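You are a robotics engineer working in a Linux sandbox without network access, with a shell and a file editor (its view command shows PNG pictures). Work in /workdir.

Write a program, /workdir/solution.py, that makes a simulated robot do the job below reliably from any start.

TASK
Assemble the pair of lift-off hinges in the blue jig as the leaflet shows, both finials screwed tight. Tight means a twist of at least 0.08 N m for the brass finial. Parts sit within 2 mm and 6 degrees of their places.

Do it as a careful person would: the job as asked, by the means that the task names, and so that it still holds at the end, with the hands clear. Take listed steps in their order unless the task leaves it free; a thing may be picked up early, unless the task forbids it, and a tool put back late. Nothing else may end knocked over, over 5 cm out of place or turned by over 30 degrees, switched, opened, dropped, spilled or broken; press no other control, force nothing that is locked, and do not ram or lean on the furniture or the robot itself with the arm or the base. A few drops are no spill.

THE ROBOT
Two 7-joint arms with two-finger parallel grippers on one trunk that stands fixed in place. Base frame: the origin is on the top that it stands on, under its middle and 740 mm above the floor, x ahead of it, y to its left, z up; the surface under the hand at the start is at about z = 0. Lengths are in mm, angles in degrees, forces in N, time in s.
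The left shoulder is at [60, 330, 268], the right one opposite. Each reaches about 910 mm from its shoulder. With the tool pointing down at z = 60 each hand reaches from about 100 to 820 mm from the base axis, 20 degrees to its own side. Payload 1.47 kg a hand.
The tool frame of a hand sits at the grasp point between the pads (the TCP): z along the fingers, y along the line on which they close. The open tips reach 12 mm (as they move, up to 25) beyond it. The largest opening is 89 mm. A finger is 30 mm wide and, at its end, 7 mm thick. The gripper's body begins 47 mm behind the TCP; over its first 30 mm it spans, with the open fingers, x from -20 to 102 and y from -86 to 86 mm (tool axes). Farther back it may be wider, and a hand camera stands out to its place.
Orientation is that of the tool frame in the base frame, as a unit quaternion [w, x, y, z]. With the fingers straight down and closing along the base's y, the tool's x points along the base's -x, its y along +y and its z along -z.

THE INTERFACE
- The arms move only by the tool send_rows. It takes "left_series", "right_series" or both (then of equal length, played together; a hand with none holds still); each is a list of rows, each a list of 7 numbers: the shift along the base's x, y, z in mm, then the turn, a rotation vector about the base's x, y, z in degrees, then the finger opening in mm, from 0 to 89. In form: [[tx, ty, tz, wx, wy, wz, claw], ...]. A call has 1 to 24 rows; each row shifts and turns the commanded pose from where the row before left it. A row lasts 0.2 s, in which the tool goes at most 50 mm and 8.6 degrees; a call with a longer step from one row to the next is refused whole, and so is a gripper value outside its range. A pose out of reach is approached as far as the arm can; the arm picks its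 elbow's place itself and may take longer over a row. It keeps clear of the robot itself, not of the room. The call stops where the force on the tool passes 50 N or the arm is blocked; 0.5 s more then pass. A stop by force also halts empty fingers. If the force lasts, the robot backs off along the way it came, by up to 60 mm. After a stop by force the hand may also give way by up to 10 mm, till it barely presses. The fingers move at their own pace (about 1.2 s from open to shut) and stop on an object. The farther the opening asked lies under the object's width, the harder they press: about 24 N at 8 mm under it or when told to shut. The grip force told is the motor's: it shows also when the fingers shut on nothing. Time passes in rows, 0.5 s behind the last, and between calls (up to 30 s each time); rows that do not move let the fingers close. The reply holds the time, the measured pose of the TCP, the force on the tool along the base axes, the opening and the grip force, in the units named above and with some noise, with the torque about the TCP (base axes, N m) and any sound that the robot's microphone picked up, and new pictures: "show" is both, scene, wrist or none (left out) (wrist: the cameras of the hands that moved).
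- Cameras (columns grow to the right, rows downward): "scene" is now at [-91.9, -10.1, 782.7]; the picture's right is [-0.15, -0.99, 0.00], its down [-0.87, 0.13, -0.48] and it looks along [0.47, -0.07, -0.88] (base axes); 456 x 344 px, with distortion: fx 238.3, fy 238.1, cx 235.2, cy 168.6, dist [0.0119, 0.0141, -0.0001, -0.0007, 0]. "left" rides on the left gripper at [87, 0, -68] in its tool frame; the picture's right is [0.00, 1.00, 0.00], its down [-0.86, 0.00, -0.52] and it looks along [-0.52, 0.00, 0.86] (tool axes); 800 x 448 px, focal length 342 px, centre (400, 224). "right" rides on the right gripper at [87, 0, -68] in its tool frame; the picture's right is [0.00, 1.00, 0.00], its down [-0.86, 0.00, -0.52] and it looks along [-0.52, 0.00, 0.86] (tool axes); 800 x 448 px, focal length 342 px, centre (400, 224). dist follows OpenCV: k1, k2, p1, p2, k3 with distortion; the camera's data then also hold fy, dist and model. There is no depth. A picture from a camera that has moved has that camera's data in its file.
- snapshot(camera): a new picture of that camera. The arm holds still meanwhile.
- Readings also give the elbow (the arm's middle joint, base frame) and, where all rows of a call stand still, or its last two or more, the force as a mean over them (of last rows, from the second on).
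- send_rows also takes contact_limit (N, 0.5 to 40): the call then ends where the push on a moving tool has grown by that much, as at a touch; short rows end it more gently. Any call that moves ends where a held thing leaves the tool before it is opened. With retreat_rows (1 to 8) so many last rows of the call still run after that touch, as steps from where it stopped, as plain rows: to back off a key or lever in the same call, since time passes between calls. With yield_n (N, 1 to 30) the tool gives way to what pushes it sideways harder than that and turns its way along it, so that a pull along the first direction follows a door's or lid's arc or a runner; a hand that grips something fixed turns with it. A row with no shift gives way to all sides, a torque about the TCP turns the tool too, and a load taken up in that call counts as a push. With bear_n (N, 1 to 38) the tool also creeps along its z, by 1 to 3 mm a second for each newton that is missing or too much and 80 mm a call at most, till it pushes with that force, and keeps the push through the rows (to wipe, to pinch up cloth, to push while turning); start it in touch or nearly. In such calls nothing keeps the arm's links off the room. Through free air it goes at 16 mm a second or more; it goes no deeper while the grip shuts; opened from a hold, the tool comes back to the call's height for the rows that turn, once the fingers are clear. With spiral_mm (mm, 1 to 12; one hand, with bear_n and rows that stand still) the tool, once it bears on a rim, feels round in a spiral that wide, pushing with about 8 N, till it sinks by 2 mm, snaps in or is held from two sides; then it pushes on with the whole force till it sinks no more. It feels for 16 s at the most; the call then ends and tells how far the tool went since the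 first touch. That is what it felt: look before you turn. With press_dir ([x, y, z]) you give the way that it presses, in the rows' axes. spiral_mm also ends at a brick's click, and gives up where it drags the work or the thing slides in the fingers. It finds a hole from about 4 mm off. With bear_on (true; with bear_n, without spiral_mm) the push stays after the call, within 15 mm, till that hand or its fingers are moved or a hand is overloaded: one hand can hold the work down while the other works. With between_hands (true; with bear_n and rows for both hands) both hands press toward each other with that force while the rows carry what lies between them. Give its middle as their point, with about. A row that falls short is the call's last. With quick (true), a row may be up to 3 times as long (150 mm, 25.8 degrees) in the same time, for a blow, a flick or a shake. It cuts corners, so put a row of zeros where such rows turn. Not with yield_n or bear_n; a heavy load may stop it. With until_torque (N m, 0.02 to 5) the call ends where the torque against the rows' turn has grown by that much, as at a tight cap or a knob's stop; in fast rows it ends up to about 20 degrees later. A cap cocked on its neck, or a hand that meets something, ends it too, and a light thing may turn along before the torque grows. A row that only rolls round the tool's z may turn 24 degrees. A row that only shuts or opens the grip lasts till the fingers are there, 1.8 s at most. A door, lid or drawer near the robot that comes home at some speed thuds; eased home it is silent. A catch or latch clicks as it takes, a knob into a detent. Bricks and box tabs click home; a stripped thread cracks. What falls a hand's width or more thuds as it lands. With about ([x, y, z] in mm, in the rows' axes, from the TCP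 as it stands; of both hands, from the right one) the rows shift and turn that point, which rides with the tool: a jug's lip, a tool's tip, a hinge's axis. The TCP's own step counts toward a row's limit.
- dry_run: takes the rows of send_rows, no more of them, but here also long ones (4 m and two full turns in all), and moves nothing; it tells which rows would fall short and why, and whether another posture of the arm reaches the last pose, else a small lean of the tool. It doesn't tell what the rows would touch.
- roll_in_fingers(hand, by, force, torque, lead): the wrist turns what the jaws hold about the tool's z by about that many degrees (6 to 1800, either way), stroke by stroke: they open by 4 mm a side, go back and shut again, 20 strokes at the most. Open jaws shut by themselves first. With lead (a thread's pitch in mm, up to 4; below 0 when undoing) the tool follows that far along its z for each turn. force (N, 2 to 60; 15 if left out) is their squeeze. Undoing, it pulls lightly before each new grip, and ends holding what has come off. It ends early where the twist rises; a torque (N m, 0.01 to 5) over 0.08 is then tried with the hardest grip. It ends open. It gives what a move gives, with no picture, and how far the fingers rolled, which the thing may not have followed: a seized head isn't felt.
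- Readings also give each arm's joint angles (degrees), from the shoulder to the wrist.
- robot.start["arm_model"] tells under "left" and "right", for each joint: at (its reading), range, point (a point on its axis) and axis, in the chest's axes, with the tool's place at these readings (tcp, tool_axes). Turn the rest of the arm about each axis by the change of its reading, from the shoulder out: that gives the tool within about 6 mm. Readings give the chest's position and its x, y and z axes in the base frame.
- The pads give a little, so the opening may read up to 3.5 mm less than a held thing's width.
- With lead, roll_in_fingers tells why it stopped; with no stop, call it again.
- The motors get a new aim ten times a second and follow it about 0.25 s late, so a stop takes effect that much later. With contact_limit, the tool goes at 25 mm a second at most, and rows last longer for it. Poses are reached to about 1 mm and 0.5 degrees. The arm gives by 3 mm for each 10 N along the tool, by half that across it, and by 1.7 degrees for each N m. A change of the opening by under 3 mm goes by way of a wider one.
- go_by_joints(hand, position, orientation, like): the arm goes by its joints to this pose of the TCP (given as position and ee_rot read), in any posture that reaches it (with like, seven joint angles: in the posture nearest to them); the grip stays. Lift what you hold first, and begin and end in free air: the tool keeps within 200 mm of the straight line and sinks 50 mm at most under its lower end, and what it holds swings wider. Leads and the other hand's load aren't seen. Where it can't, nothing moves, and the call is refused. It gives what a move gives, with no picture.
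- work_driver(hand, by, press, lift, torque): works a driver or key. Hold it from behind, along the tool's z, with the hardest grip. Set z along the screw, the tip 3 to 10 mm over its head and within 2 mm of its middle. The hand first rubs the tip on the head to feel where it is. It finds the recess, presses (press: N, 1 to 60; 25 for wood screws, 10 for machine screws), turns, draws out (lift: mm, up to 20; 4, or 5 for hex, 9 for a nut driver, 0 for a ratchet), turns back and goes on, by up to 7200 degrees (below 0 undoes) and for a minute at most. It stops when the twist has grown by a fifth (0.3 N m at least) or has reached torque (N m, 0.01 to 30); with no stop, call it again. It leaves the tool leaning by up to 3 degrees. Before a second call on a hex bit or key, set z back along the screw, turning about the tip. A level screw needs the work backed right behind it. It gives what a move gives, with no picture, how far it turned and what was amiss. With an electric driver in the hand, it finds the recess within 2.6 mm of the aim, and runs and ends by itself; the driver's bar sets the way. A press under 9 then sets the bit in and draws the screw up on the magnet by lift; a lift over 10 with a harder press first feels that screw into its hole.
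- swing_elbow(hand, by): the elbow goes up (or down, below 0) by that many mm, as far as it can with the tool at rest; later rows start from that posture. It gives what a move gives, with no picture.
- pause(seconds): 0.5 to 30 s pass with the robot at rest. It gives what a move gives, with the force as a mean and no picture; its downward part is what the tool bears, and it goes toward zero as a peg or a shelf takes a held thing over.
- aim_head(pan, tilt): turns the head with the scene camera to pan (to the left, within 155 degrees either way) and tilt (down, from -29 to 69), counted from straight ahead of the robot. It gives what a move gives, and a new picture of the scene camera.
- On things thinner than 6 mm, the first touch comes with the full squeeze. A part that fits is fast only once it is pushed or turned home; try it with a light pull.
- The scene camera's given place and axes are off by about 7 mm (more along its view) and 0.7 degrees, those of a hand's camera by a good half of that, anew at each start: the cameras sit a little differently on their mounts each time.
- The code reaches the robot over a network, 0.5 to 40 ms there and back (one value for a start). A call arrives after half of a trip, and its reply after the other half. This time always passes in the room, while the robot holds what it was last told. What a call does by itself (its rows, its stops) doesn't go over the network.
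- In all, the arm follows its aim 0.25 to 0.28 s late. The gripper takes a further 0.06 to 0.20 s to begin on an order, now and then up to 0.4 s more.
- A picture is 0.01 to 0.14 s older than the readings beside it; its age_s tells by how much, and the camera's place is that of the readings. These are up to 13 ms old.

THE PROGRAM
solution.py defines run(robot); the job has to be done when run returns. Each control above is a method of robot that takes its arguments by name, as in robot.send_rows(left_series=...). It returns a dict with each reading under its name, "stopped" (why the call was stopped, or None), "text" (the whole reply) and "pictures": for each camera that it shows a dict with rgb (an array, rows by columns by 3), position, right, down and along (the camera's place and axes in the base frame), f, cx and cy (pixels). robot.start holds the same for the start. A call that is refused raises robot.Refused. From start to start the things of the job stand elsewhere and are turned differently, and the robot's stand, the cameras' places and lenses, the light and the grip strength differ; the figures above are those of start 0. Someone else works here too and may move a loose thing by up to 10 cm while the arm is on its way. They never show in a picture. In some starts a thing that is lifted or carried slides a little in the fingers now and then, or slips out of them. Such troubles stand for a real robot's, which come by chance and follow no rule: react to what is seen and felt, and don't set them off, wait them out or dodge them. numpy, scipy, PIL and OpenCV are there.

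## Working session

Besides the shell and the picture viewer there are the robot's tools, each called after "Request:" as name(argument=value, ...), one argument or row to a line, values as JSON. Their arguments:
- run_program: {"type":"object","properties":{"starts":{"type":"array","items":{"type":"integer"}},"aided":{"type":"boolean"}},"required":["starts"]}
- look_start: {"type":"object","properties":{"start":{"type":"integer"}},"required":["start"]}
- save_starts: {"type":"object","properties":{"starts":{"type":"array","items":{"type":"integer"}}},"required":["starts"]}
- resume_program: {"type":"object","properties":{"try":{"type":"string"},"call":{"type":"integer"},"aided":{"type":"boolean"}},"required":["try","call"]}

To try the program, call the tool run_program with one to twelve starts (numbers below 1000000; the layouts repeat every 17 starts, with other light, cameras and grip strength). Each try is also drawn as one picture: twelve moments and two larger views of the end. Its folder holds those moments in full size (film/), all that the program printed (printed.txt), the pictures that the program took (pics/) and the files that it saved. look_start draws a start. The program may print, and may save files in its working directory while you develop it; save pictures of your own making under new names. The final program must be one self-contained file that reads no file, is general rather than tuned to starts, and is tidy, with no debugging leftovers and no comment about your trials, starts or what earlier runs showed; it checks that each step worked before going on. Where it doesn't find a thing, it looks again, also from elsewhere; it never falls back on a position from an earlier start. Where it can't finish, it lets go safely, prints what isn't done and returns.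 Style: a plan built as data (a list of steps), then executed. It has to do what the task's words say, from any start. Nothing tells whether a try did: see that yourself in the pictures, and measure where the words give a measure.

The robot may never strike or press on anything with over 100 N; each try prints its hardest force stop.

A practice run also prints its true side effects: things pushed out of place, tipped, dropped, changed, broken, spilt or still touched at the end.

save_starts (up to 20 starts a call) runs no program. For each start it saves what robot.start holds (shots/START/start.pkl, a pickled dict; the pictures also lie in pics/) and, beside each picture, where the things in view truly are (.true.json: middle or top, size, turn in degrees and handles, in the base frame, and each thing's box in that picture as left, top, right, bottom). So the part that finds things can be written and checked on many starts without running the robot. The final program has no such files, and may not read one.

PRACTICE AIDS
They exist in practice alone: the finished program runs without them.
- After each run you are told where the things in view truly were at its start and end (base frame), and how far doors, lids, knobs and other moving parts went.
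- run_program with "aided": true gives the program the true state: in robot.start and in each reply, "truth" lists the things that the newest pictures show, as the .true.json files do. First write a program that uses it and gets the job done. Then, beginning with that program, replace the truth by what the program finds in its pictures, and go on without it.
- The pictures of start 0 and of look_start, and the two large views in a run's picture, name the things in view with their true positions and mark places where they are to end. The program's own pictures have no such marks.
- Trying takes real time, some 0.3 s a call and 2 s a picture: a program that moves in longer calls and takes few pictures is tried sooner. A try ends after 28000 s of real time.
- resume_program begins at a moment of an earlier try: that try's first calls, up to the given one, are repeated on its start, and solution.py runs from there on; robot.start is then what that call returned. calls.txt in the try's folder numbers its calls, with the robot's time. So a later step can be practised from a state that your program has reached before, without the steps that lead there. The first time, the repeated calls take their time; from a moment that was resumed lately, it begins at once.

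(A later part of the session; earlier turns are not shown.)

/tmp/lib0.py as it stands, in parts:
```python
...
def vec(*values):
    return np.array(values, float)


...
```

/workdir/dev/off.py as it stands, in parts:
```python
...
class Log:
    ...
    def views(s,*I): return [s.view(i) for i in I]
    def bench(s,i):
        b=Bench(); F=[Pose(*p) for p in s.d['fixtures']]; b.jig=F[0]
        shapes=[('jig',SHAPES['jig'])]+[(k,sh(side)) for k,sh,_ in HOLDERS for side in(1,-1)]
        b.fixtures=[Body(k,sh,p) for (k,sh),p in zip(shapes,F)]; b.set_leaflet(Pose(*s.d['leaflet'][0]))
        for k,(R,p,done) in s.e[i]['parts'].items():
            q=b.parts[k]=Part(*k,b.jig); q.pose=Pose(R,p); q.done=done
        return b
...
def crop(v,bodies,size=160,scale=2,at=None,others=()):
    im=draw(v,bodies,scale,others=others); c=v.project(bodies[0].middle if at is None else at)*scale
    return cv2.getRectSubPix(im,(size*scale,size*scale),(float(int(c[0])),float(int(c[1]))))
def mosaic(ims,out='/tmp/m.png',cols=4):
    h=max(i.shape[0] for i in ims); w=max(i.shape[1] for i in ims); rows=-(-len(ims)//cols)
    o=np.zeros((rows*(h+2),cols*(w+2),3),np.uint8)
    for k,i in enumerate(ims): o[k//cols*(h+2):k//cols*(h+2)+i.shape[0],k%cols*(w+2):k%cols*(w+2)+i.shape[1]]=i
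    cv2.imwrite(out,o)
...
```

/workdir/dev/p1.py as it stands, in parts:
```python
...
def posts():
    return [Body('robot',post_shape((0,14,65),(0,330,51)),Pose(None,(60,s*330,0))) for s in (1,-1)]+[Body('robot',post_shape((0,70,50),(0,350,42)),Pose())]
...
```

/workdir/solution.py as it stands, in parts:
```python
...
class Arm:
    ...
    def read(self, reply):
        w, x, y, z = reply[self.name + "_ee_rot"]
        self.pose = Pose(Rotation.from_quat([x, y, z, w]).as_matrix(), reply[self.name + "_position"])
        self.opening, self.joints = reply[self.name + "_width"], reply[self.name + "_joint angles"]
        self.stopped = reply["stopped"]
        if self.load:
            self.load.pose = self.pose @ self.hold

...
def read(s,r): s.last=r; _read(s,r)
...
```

View /workdir/runs/040_start83/film.png

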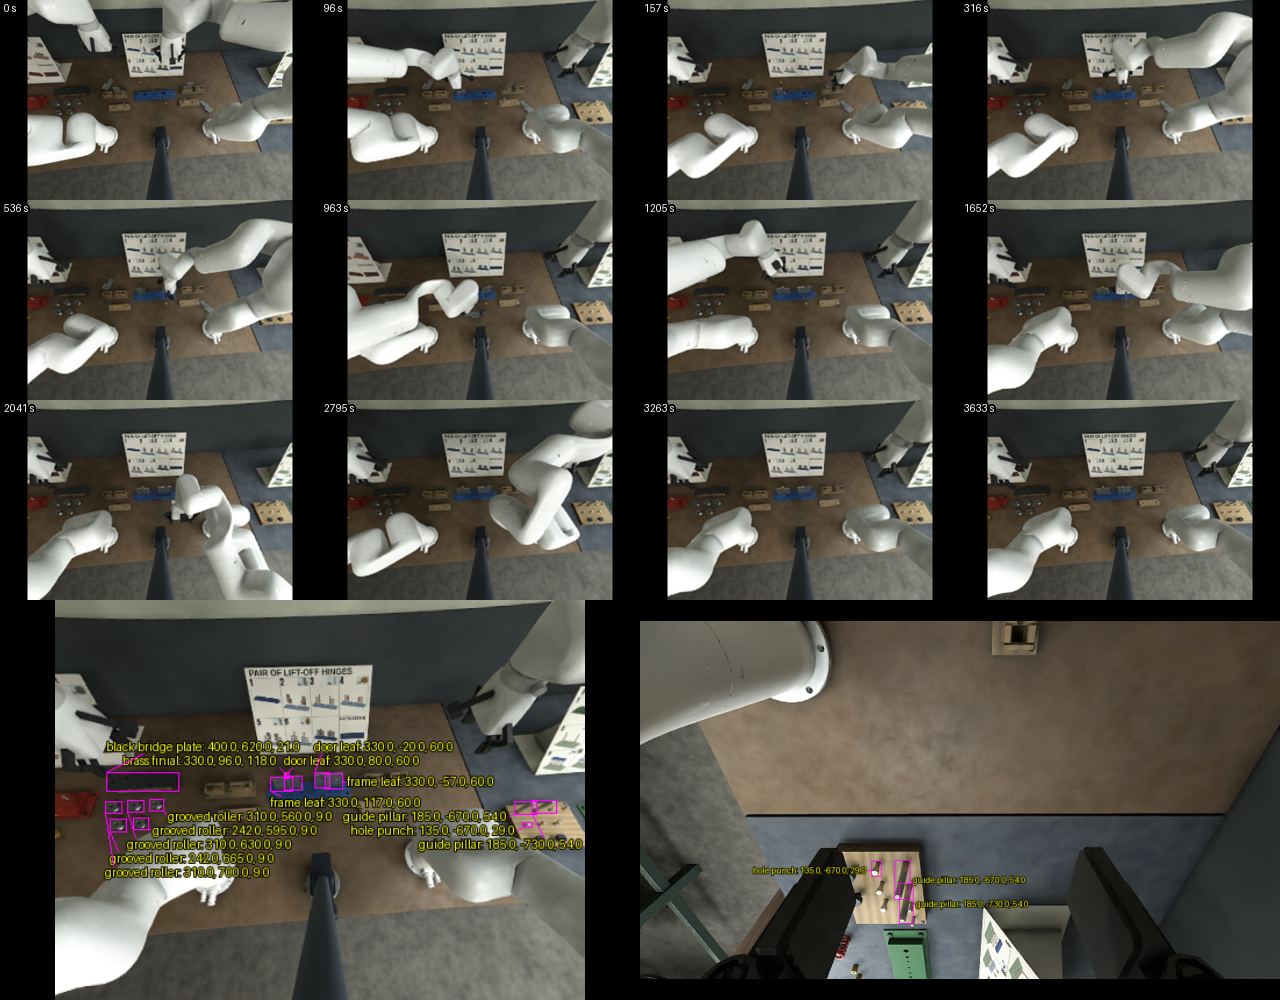

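```bash
cd /workdir && export OMP_NUM_THREADS=1 OPENBLAS_NUM_THREADS=1 && cat > /tmp/t2.py <<'E'
import sys; sys.path.insert(0,'/workdir/dev')
from off import *
L=Log('040_start83'); b=L.bench(186)
mosaic([crop(v,b.posts[:1],130,2,at=vec(-10,55,15)) for v in L.views(184,185,186)],cols=3)
E
python3 /tmp/t2.py
```

```text
(no output)
```

View /tmp/m.png

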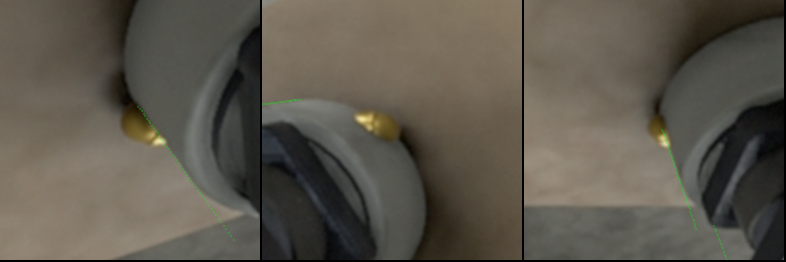

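```bash
cd /workdir && cat src/[1-9]*.py > solution.py && python3 dev/lint.py; python3 -c "import ast;ast.parse(open('solution.py').read())"; wc -l solution.py; sed -n 1,30p solution.py; echo ...; grep -n "open(\|pickle\|truth\|os\.\|time\.\|print(\|TODO\|debug\|trace" solution.py; echo; grep -n "#.*\(start\b\|run\b\|trial\|tried\|earlier\|found that\|seen in\)" solution.py; grep -n '""".*\(trial\|earlier run\|start [0-9]\)' solution.py
```

```text
unused ['run']
undefined set()
2108 solution.py
"""Assembles the pair of lift-off hinges in their jig.

Every thing is found by fitting its shape to the pictures of the hands' cameras. PLAN, at the end, lists the steps;
each one checks its result, and is tried anew from what is then seen if something went wrong.
"""
import collections
import contextlib
import functools
import itertools
import math

import cv2
import numpy as np
from scipy.ndimage import distance_transform_edt
from scipy.spatial.transform import Rotation

X, Y, Z = np.eye(3)
HANDS, SIDES = ("left", "right"), (1, -1)
RANDOM = np.random.default_rng(0)


# ---------------------------------------------------------------- geometry

def vec(*values):
    return np.array(values, float)


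def unit(v):
    v = np.asarray(v, float)
    return v / np.maximum(np.linalg.norm(v, axis=-1, keepdims=True), 1e-9)
...
2079:            print(f"{step}: {trouble}")
2108:        print("Not done:", ", ".join(" ".join([step, *(name_of(*key) for key in keys)]) for step, *keys in undone))

1225:        self.fumbles = collections.Counter()     # how often each sort of grasp was tried where it lies
```

Request:
run_program(
  starts=[104,105,106,107,108,109,110,111,112,113,114,115],
)

```text
start 104: the program ran to its end; ended at 1194 s after 637 calls; force stops 0; side effects: none; picture: runs/041_start104/film.png
truly, at the start (base frame, mm): frame leaf middle [350.0, 169.0, 58.0], turned 90.0 degrees; brass bearing ring middle [263.0, 198.0, 27.0], turned -135.0 degrees; door leaf middle [118.0, 60.0, 5.0], turned -179.0 degrees; frame leaf middle [350.0, -309.0, 58.0], turned -90.0 degrees; brass bearing ring middle [244.0, -336.0, 27.0], turned -101.0 degrees; door leaf middle [224.0, -432.0, 5.0], turned -68.0 degrees; brass finial middle [350.0, 316.0, 8.0], turned 179.0 degrees; brass finial middle [322.0, -76.0, 21.0], turned 141.0 degrees; leaflet middle [580.0, -103.0, 133.0], turned -97.0 degrees
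truly, at the end (base frame, mm): frame leaf middle [330.0, 17.0, 60.0], turned 90.0 degrees; brass bearing ring middle [330.0, -4.0, 60.0], turned 135.0 degrees; door leaf middle [330.0, -20.0, 60.0], turned -89.0 degrees; frame leaf middle [330.0, -157.0, 60.0], turned -90.0 degrees; brass bearing ring middle [330.0, -137.0, 60.0], turned -42.0 degrees; door leaf middle [330.0, -121.0, 60.0], turned 91.0 degrees; brass finial middle [330.0, -4.0, 118.0], turned 74.0 degrees; brass finial middle [330.0, -137.0, 118.0], turned -80.0 degrees; grooved roller middle [310.0, 460.0, 9.0], turned -90.0 degrees; grooved roller middle [242.0, 495.0, 9.0], turned -90.0 degrees; grooved roller middle [310.0, 530.0, 9.0], turned -90.0 degrees; black bridge plate middle [400.0, 520.0, 21.0], turned -90.0 degrees; grooved roller middle [242.0, 565.0, 9.0], turned -90.0 degrees; grooved roller middle [310.0, 600.0, 9.0], turned -90.0 degrees; guide pillar middle [185.0, -770.0, 54.0], turned -90.0 degrees; hole punch middle [135.0, -770.0, 29.0], turned -90.0 degrees
make_room: the left finial is not where it was
screw: the right finial has slipped out of the right hand

start 105: the program ran to its end; ended at 730 s after 414 calls; force stops 0; side effects: none; picture: runs/041_start105/film.png
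truly, at the start (base frame, mm): frame leaf middle [300.0, 169.0, 58.0], turned 90.0 degrees; door leaf middle [305.0, 72.0, 18.0], turned 102.0 degrees; frame leaf middle [300.0, -309.0, 58.0], turned -90.0 degrees; door leaf middle [356.0, -178.0, 8.0], turned -120.0 degrees; brass finial middle [358.0, -55.0, 13.0], turned -140.0 degrees; brass finial middle [381.0, -281.0, 13.0], turned 69.0 degrees; leaflet middle [536.0, -124.0, 133.0], turned -86.0 degrees
truly, at the end (base frame, mm): frame leaf middle [280.0, 17.0, 60.0], turned 90.0 degrees; brass bearing ring middle [280.0, -4.0, 60.0], turned -171.0 degrees; door leaf middle [280.0, -20.0, 60.0], turned -89.0 degrees; frame leaf middle [280.0, -156.0, 60.0], turned -89.0 degrees; steel pivot pin middle [280.0, -136.0, 60.0], turned -15.0 degrees; brass bearing ring middle [280.0, -136.0, 60.0], turned -6.0 degrees; door leaf middle [280.0, -120.0, 60.0], turned 91.0 degrees; brass finial middle [280.0, -4.0, 118.0], turned 71.0 degrees; grooved roller middle [260.0, 460.0, 9.0], turned -90.0 degrees; black bridge plate middle [350.0, 520.0, 21.0], turned -90.0 degrees; grooved roller middle [260.0, 530.0, 9.0], turned -90.0 degrees; grooved roller middle [260.0, 600.0, 9.0], turned -90.0 degrees; guide pillar middle [135.0, -770.0, 54.0], turned -90.0 degrees; hole punch middle [85.0, -770.0, 29.0], turned -90.0 degrees; guide pillar middle [135.0, -830.0, 54.0], turned -90.0 degrees

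start 106: the program ran to its end; ended at 808 s after 528 calls; force stops 0; side effects: none; picture: runs/041_start106/film.png
truly, at the start (base frame, mm): frame leaf middle [350.0, 319.0, 58.0], turned 90.0 degrees; steel pivot pin middle [245.0, 275.0, 46.0], turned -90.0 degrees; brass bearing ring middle [242.0, 336.0, 27.0], turned -177.0 degrees; door leaf middle [186.0, 260.0, 5.0], turned 30.0 degrees; frame leaf middle [350.0, -159.0, 58.0], turned -90.0 degrees; steel pivot pin middle [245.0, -115.0, 46.0], turned -90.0 degrees; door leaf middle [425.0, 4.0, 5.0], turned 168.0 degrees; brass finial middle [200.0, 182.0, 13.0], turned -95.0 degrees; brass finial middle [439.0, -239.0, 13.0], turned 81.0 degrees; leaflet middle [579.0, 33.0, 133.0], turned -91.0 degrees
truly, at the end (base frame, mm): frame leaf middle [330.0, 167.0, 60.0], turned 90.0 degrees; brass bearing ring middle [330.0, 146.0, 60.0], turned 123.0 degrees; door leaf middle [330.0, 130.0, 60.0], turned -89.0 degrees; frame leaf middle [330.0, -7.0, 60.0], turned -90.0 degrees; brass bearing ring middle [330.0, 14.0, 60.0], turned -30.0 degrees; door leaf middle [330.0, 30.0, 60.0], turned 90.0 degrees; brass finial middle [329.0, 146.0, 118.0], turned 119.0 degrees; brass finial middle [329.0, 14.0, 118.0], turned -9.0 degrees; grooved roller middle [310.0, 610.0, 9.0], turned -90.0 degrees; grooved roller middle [242.0, 645.0, 9.0], turned -90.0 degrees; grooved roller middle [310.0, 680.0, 9.0], turned -90.0 degrees; black bridge plate middle [400.0, 670.0, 21.0], turned -90.0 degrees; guide pillar middle [185.0, -620.0, 54.0], turned -90.0 degrees; grooved roller middle [242.0, 715.0, 9.0], turned -90.0 degrees; grooved roller middle [310.0, 750.0, 9.0], turned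 -90.0 degrees; hole punch middle [135.0, -620.0, 29.0], turned -90.0 degrees
seat: no arm finds a way there

start 107: the program ran to its end; ended at 4448 s after 3250 calls; force stops 0; side effects: none; picture: runs/041_start107/film.png
truly, at the start (base frame, mm): frame leaf middle [350.0, 169.0, 58.0], turned 90.0 degrees; steel pivot pin middle [245.0, 125.0, 46.0], turned -90.0 degrees; door leaf middle [215.0, 285.0, 5.0], turned -58.0 degrees; frame leaf middle [350.0, -309.0, 58.0], turned -90.0 degrees; door leaf middle [177.0, -425.0, 5.0], turned 137.0 degrees; brass finial middle [401.0, -329.0, 13.0], turned 118.0 degrees; leaflet middle [527.0, -65.0, 133.0], turned -99.0 degrees
truly, at the end (base frame, mm): frame leaf middle [330.0, 17.0, 60.0], turned 90.0 degrees; door leaf middle [330.0, -20.0, 60.0], turned -90.0 degrees; frame leaf middle [330.0, -157.0, 60.0], turned -90.0 degrees; door leaf middle [330.0, -121.0, 60.0], turned 90.0 degrees; grooved roller middle [310.0, 460.0, 9.0], turned -90.0 degrees; grooved roller middle [242.0, 495.0, 9.0], turned -90.0 degrees; grooved roller middle [310.0, 530.0, 9.0], turned -90.0 degrees; black bridge plate middle [400.0, 520.0, 21.0], turned -90.0 degrees; grooved roller middle [242.0, 565.0, 9.0], turned -90.0 degrees; grooved roller middle [310.0, 600.0, 9.0], turned -90.0 degrees; guide pillar middle [185.0, -770.0, 54.0], turned -90.0 degrees; hole punch middle [135.0, -770.0, 29.0], turned -90.0 degrees; guide pillar middle [185.0, -830.0, 54.0], turned -90.0 degrees; black thumb screw middle [83.0, -785.0, 28.0], turned -90.0 degrees
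seat: no arm finds a way there
seat: the right door leaf does not enter
screw: the left finial has slipped out of the right hand
screw: the left finial is nowhere to be seen
screw: the left finial is nowhere to be seen
screw: the left finial is nowhere to be seen
screw: the left finial is nowhere to be seen
screw: the left finial is nowhere to be seen
screw: the left finial is nowhere to be seen
screw: the left finial is nowhere to be seen
screw: the left finial is nowhere to be seen
screw: the left finial is nowhere to be seen
screw: the left finial is nowhere to be seen
screw: the left finial is nowhere to be seen
screw: the left finial is nowhere to be seen
screw: the left finial is nowhere to be seen
Not done: screw left finial, screw right finial, check left finial, check right finial

start 108: the program ran to its end; ended at 854 s after 495 calls; force stops 0; side effects: none; picture: runs/041_start108/film.png
truly, at the start (base frame, mm): frame leaf middle [350.0, 119.0, 58.0], turned 90.0 degrees; steel pivot pin middle [245.0, 75.0, 46.0], turned -90.0 degrees; door leaf middle [304.0, 231.0, 9.0], turned -18.0 degrees; frame leaf middle [350.0, -359.0, 58.0], turned -90.0 degrees; steel pivot pin middle [245.0, -315.0, 46.0], turned -90.0 degrees; door leaf middle [421.0, -478.0, 9.0], turned 79.0 degrees; brass finial middle [405.0, -107.0, 13.0], turned -105.0 degrees; leaflet middle [571.0, -81.0, 133.0], turned -96.0 degrees
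truly, at the end (base frame, mm): frame leaf middle [330.0, -33.0, 60.0], turned 90.0 degrees; door leaf middle [330.0, -70.0, 60.0], turned -89.0 degrees; frame leaf middle [330.0, -207.0, 60.0], turned -90.0 degrees; brass bearing ring middle [330.0, -187.0, 60.0], turned -35.0 degrees; door leaf middle [330.0, -171.0, 60.0], turned 91.0 degrees; brass finial middle [330.0, -54.0, 118.0], turned 105.0 degrees; brass finial middle [330.0, -187.0, 118.0], turned -123.0 degrees; grooved roller middle [310.0, 410.0, 9.0], turned -90.0 degrees; grooved roller middle [242.0, 445.0, 9.0], turned -90.0 degrees; grooved roller middle [310.0, 480.0, 9.0], turned -90.0 degrees; black bridge plate middle [400.0, 470.0, 21.0], turned -90.0 degrees; grooved roller middle [242.0, 515.0, 9.0], turned -90.0 degrees; grooved roller middle [310.0, 550.0, 9.0], turned -90.0 degrees; guide pillar middle [185.0, -820.0, 54.0], turned -90.0 degrees; hole punch middle [135.0, -820.0, 29.0], turned -90.0 degrees
seat: the left ring has slid in the left hand
seat: the right door leaf has slipped out of the right hand
screw: the right finial has slipped out of the right hand

start 109: the program ran to its end; ended at 933 s after 533 calls; force stops 0; side effects: none; picture: runs/041_start109/film.png
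truly, at the start (base frame, mm): frame leaf middle [350.0, 319.0, 58.0], turned 90.0 degrees; steel pivot pin middle [245.0, 275.0, 46.0], turned -90.0 degrees; brass bearing ring middle [237.0, 328.0, 27.0], turned 11.0 degrees; door leaf middle [397.0, 212.0, 9.0], turned -154.0 degrees; frame leaf middle [350.0, -159.0, 58.0], turned -90.0 degrees; door leaf middle [234.0, -273.0, 5.0], turned 83.0 degrees; brass finial middle [382.0, 471.0, 13.0], turned -127.0 degrees; leaflet middle [531.0, 178.0, 133.0], turned -81.0 degrees
truly, at the end (base frame, mm): frame leaf middle [330.0, 167.0, 60.0], turned 90.0 degrees; brass bearing ring middle [330.0, 147.0, 60.0], turned -94.0 degrees; door leaf middle [330.0, 131.0, 60.0], turned -89.0 degrees; frame leaf middle [330.0, -7.0, 60.0], turned -90.0 degrees; brass bearing ring middle [329.0, 13.0, 60.0], turned 137.0 degrees; door leaf middle [330.0, 29.0, 60.0], turned 91.0 degrees; brass finial middle [330.0, 147.0, 118.0], turned -121.0 degrees; brass finial middle [330.0, 13.0, 118.0], turned 8.0 degrees; grooved roller middle [310.0, 610.0, 9.0], turned -90.0 degrees; grooved roller middle [242.0, 645.0, 9.0], turned -90.0 degrees; grooved roller middle [310.0, 680.0, 9.0], turned -90.0 degrees; black bridge plate middle [400.0, 670.0, 21.0], turned -90.0 degrees; guide pillar middle [185.0, -620.0, 54.0], turned -90.0 degrees; grooved roller middle [242.0, 715.0, 9.0], turned -90.0 degrees; grooved roller middle [310.0, 750.0, 9.0], turned -90.0 degrees; hole punch middle [135.0, -620.0, 29.0], turned -90.0 degrees
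screw: the left finial has slipped out of the left hand

start 110: the program ran to its end; ended at 1063 s after 591 calls; force stops 0; side effects: none; picture: runs/041_start110/film.png
truly, at the start (base frame, mm): frame leaf middle [350.0, 169.0, 58.0], turned 90.0 degrees; steel pivot pin middle [245.0, 125.0, 46.0], turned -90.0 degrees; door leaf middle [168.0, 94.0, 5.0], turned 142.0 degrees; frame leaf middle [350.0, -309.0, 58.0], turned -90.0 degrees; steel pivot pin middle [245.0, -265.0, 46.0], turned -90.0 degrees; door leaf middle [433.0, -415.0, 5.0], turned -25.0 degrees; brass finial middle [443.0, 287.0, 13.0], turned -77.0 degrees; brass finial middle [444.0, -338.0, 8.0], turned 113.0 degrees; leaflet middle [535.0, -105.0, 133.0], turned -95.0 degrees; grooved roller middle [310.0, 460.0, 9.0], turned -90.0 degrees
truly, at the end (base frame, mm): frame leaf middle [330.0, 17.0, 60.0], turned 90.0 degrees; brass bearing ring middle [330.0, -4.0, 60.0], turned -140.0 degrees; door leaf middle [330.0, -20.0, 60.0], turned -89.0 degrees; frame leaf middle [330.0, -157.0, 60.0], turned -90.0 degrees; brass bearing ring middle [330.0, -137.0, 60.0], turned -23.0 degrees; door leaf middle [330.0, -121.0, 60.0], turned 91.0 degrees; brass finial middle [330.0, -4.0, 118.0], turned -20.0 degrees; brass finial middle [330.0, -137.0, 118.0], turned -174.0 degrees; grooved roller middle [310.0, 460.0, 9.0], turned -90.0 degrees; grooved roller middle [242.0, 495.0, 9.0], turned -90.0 degrees; grooved roller middle [310.0, 530.0, 9.0], turned -90.0 degrees; black bridge plate middle [400.0, 520.0, 21.0], turned -90.0 degrees; grooved roller middle [242.0, 565.0, 9.0], turned -90.0 degrees; grooved roller middle [310.0, 600.0, 9.0], turned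 -90.0 degrees; guide pillar middle [185.0, -770.0, 54.0], turned -90.0 degrees; hole punch middle [135.0, -770.0, 29.0], turned -90.0 degrees
make_room: the right finial has slipped out of the right hand
seat: the left frame leaf has slipped out of the left hand
seat: the left frame leaf has slipped out of the left hand

start 111: the program ran to its end; ended at 808 s after 450 calls; force stops 0; side effects: none; picture: runs/041_start111/film.png
truly, at the start (base frame, mm): frame leaf middle [350.0, 219.0, 58.0], turned 90.0 degrees; door leaf middle [269.0, 81.0, 9.0], turned 24.0 degrees; frame leaf middle [350.0, -259.0, 58.0], turned -90.0 degrees; door leaf middle [393.0, -59.0, 9.0], turned 45.0 degrees; brass finial middle [339.0, -417.0, 13.0], turned 50.0 degrees; leaflet middle [595.0, -96.0, 133.0], turned -91.0 degrees; grooved roller middle [310.0, 510.0, 9.0], turned -90.0 degrees
truly, at the end (base frame, mm): frame leaf middle [330.0, 67.0, 60.0], turned 90.0 degrees; brass bearing ring middle [330.0, 46.0, 60.0], turned -134.0 degrees; door leaf middle [330.0, 30.0, 60.0], turned -89.0 degrees; frame leaf middle [330.0, -107.0, 60.0], turned -90.0 degrees; brass bearing ring middle [330.0, -87.0, 60.0], turned 165.0 degrees; door leaf middle [330.0, -71.0, 60.0], turned 91.0 degrees; brass finial middle [330.0, 46.0, 118.0], turned -48.0 degrees; brass finial middle [330.0, -87.0, 118.0], turned 37.0 degrees; grooved roller middle [310.0, 510.0, 9.0], turned -90.0 degrees; grooved roller middle [242.0, 545.0, 9.0], turned -90.0 degrees; grooved roller middle [310.0, 580.0, 9.0], turned -90.0 degrees; black bridge plate middle [400.0, 570.0, 21.0], turned -90.0 degrees; grooved roller middle [242.0, 615.0, 9.0], turned -90.0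 degrees; guide pillar middle [185.0, -720.0, 54.0], turned -90.0 degrees; grooved roller middle [310.0, 650.0, 9.0], turned -90.0 degrees; hole punch middle [135.0, -720.0, 29.0], turned -90.0 degrees

start 112: the program ran to its end; ended at 1014 s after 570 calls; force stops 0; side effects: none; picture: runs/041_start112/film.png
truly, at the start (base frame, mm): frame leaf middle [300.0, 269.0, 58.0], turned 90.0 degrees; door leaf middle [109.0, 138.0, 5.0], turned -6.0 degrees; frame leaf middle [300.0, -209.0, 58.0], turned -90.0 degrees; door leaf middle [216.0, 15.0, 5.0], turned 170.0 degrees; leaflet middle [536.0, 94.0, 133.0], turned -90.0 degrees
truly, at the end (base frame, mm): frame leaf middle [280.0, 117.0, 60.0], turned 90.0 degrees; brass bearing ring middle [280.0, 96.0, 60.0], turned -15.0 degrees; door leaf middle [280.0, 80.0, 60.0], turned -89.0 degrees; frame leaf middle [280.0, -57.0, 60.0], turned -90.0 degrees; brass bearing ring middle [280.0, -37.0, 60.0], turned 6.0 degrees; door leaf middle [280.0, -21.0, 60.0], turned 91.0 degrees; brass finial middle [280.0, 96.0, 118.0], turned 123.0 degrees; brass finial middle [280.0, -37.0, 118.0], turned -163.0 degrees; grooved roller middle [260.0, 560.0, 9.0], turned -90.0 degrees; black bridge plate middle [350.0, 620.0, 21.0], turned -90.0 degrees; grooved roller middle [192.0, 595.0, 9.0], turned -90.0 degrees; grooved roller middle [260.0, 630.0, 9.0], turned -90.0 degrees; grooved roller middle [192.0, 665.0, 9.0], turned -90.0 degrees; grooved roller middle [260.0, 700.0, 9.0], turned -90.0 degrees; guide pillar middle [135.0, -670.0, 54.0], turned -90.0 degrees; hole punch middle [85.0, -670.0, 29.0], turned -90.0 degrees
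make_room: the fingers did not shut on the right door leaf as they should
make_room: the right door leaf has slipped out of the right hand

start 113: the program ran to its end; ended at 781 s after 469 calls; force stops 0; side effects: none; picture: runs/041_start113/film.png
truly, at the start (base frame, mm): frame leaf middle [350.0, 69.0, 58.0], turned 90.0 degrees; steel pivot pin middle [245.0, 25.0, 46.0], turned -90.0 degrees; door leaf middle [419.0, 8.0, 7.0], turned -156.0 degrees; frame leaf middle [350.0, -409.0, 58.0], turned -90.0 degrees; steel pivot pin middle [245.0, -365.0, 46.0], turned -90.0 degrees; brass bearing ring middle [249.0, -412.0, 27.0], turned -93.0 degrees; door leaf middle [81.0, -449.0, 5.0], turned 67.0 degrees; brass finial middle [164.0, 158.0, 13.0], turned 28.0 degrees; brass finial middle [249.0, -282.0, 13.0], turned 149.0 degrees; guide pillar middle [185.0, -870.0, 54.0], turned -90.0 degrees; hole punch middle [135.0, -870.0, 29.0], turned -90.0 degrees; black thumb screw middle [83.0, -885.0, 28.0], turned -90.0 degrees; guide pillar middle [185.0, -930.0, 54.0], turned -90.0 degrees; hole punch middle [135.0, -920.0, 29.0], turned -90.0 degrees; hole punch middle [135.0, -970.0, 29.0], turned -90.0 degrees; leaflet middle [573.0, -288.0, 133.0], turned -93.0 degrees
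truly, at the end (base frame, mm): frame leaf middle [330.0, -83.0, 60.0], turned 90.0 degrees; brass bearing ring middle [330.0, -104.0, 60.0], turned -139.0 degrees; door leaf middle [330.0, -120.0, 60.0], turned -89.0 degrees; frame leaf middle [330.0, -257.0, 60.0], turned -90.0 degrees; steel pivot pin middle [330.0, -236.0, 60.0], turned 60.0 degrees; brass bearing ring middle [330.0, -236.0, 60.0], turned -47.0 degrees; door leaf middle [330.0, -220.0, 60.0], turned 91.0 degrees; brass finial middle [330.0, -104.0, 118.0], turned -119.0 degrees; brass finial middle [330.0, -236.0, 118.0], turned -10.0 degrees; grooved roller middle [310.0, 360.0, 9.0], turned -90.0 degrees; grooved roller middle [310.0, 430.0, 9.0], turned -90.0 degrees; grooved roller middle [242.0, 465.0, 9.0], turned -90.0 degrees; black bridge plate middle [400.0, 420.0, 21.0], turned -90.0 degrees; grooved roller middle [310.0, 500.0, 9.0], turned -90.0 degrees; brass thumb nut middle [225.0, 640.0, 9.0], turned -90.0 degrees; leaflet middle [573.0, -288.0, 133.0], turned -93.0 degrees
seat: the right arm fell short of its aim
seat: no arm finds a way there
screw: the right finial has slipped out of the right hand

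start 114: the program ran to its end; ended at 753 s after 434 calls; force stops 0; side effects: none; picture: runs/041_start114/film.png
truly, at the start (base frame, mm): frame leaf middle [300.0, 269.0, 58.0], turned 90.0 degrees; door leaf middle [177.0, 164.0, 5.0], turned -127.0 degrees; frame leaf middle [300.0, -209.0, 58.0], turned -90.0 degrees; door leaf middle [373.0, -298.0, 7.0], turned -146.0 degrees; brass finial middle [280.0, 444.0, 13.0], turned 105.0 degrees; brass finial middle [343.0, -6.0, 13.0], turned -83.0 degrees; leaflet middle [524.0, 87.0, 133.0], turned -83.0 degrees; grooved roller middle [260.0, 560.0, 9.0], turned -90.0 degrees; black bridge plate middle [350.0, 620.0, 21.0], turned -90.0 degrees
truly, at the end (base frame, mm): frame leaf middle [280.0, 117.0, 60.0], turned 90.0 degrees; brass bearing ring middle [280.0, 96.0, 60.0], turned -165.0 degrees; door leaf middle [280.0, 80.0, 60.0], turned -89.0 degrees; frame leaf middle [280.0, -57.0, 60.0], turned -89.0 degrees; brass bearing ring middle [280.0, -36.0, 60.0], turned 7.0 degrees; door leaf middle [280.0, -21.0, 60.0], turned 91.0 degrees; brass finial middle [280.0, 96.0, 118.0], turned -157.0 degrees; brass finial middle [280.0, -37.0, 118.0], turned -172.0 degrees; grooved roller middle [260.0, 560.0, 9.0], turned -90.0 degrees; black bridge plate middle [350.0, 620.0, 21.0], turned -90.0 degrees; grooved roller middle [192.0, 595.0, 9.0], turned -90.0 degrees; grooved roller middle [260.0, 630.0, 9.0], turned -90.0 degrees; grooved roller middle [192.0, 665.0, 9.0], turned -90.0 degrees; grooved roller middle [260.0, 700.0, 9.0], turned -90.0 degrees; guide pillar middle [135.0, -670.0, 54.0], turned -90.0 degrees; hole punch middle [85.0, -670.0, 29.0], turned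 -90.0 degrees

start 115: the program ran to its end; ended at 802 s after 449 calls; force stops 0; side effects: none; picture: runs/041_start115/film.png
truly, at the start (base frame, mm): frame leaf middle [350.0, 219.0, 58.0], turned 90.0 degrees; steel pivot pin middle [245.0, 175.0, 46.0], turned -90.0 degrees; door leaf middle [179.0, 159.0, 5.0], turned -168.0 degrees; frame leaf middle [350.0, -259.0, 58.0], turned -90.0 degrees; steel pivot pin middle [245.0, -215.0, 46.0], turned -90.0 degrees; brass bearing ring middle [238.0, -274.0, 27.0], turned -98.0 degrees; door leaf middle [284.0, -172.0, 10.0], turned -111.0 degrees; brass finial middle [417.0, 135.0, 13.0], turned -82.0 degrees; brass finial middle [414.0, -256.0, 13.0], turned -50.0 degrees; leaflet middle [577.0, 55.0, 133.0], turned -96.0 degrees
truly, at the end (base frame, mm): frame leaf middle [330.0, 67.0, 60.0], turned 90.0 degrees; brass bearing ring middle [330.0, 47.0, 60.0], turned 173.0 degrees; door leaf middle [330.0, 31.0, 60.0], turned -89.0 degrees; frame leaf middle [330.0, -107.0, 60.0], turned -89.0 degrees; brass bearing ring middle [330.0, -86.0, 60.0], turned -69.0 degrees; door leaf middle [330.0, -70.0, 60.0], turned 91.0 degrees; brass finial middle [330.0, 47.0, 118.0], turned 72.0 degrees; brass finial middle [330.0, -86.0, 118.0], turned -151.0 degrees; grooved roller middle [310.0, 510.0, 9.0], turned -90.0 degrees; grooved roller middle [242.0, 545.0, 9.0], turned -90.0 degrees; grooved roller middle [310.0, 580.0, 9.0], turned -90.0 degrees; black bridge plate middle [400.0, 570.0, 21.0], turned -90.0 degrees; grooved roller middle [242.0, 615.0, 9.0], turned -90.0 degrees; guide pillar middle [185.0, -720.0, 54.0], turned -90.0 degrees; grooved roller middle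 [310.0, 650.0, 9.0], turned -90.0 degrees; hole punch middle [135.0, -720.0, 29.0], turned -90.0 degrees
make_room: the right door leaf has slipped out of the right hand
```

```bash
cd /workdir && cp solution.py /tmp/solution_041.py && rm -rf /tmp/src_041 && cp -r src /tmp/src_041; ls runs/041_start107 | head; ls runs/041_start107/pics | wc -l; ls runs/041_start107/pics | sed -n '1,4p'; ls runs/041_start105/pics | tail -4; cat runs/041_start107/pics/$(ls runs/041_start107/pics | grep json | sed -n 9p); grep -n "left the tool" runs/041_start107/calls.txt | cut -c1-220; head -3 runs/041_start107/calls.txt | cut -c1-200; df -h /workdir | tail -1
```

```text
calls.txt
film
film.png
pics
printed.txt
solution.py
1736
000_left.json
000_left.png
000_right.json
000_right.png
450_right.json
450_right.png
455_right.json
455_right.png
{"position": [329.6, 23.4, 348.2], "right": [0.5732, -0.8195, -0.0014], "down": [-0.7861, -0.5503, 0.2814], "along": [-0.2314, -0.1602, -0.9595], "f": 341.8, "cx": 400.0, "cy": 224.0, "age_s": 0.113}1 0.1 s dry_run
2 3.2 s send_rows
3 3.2 s dry_run
/dev/vda        252G   20G   62G  24% /
```

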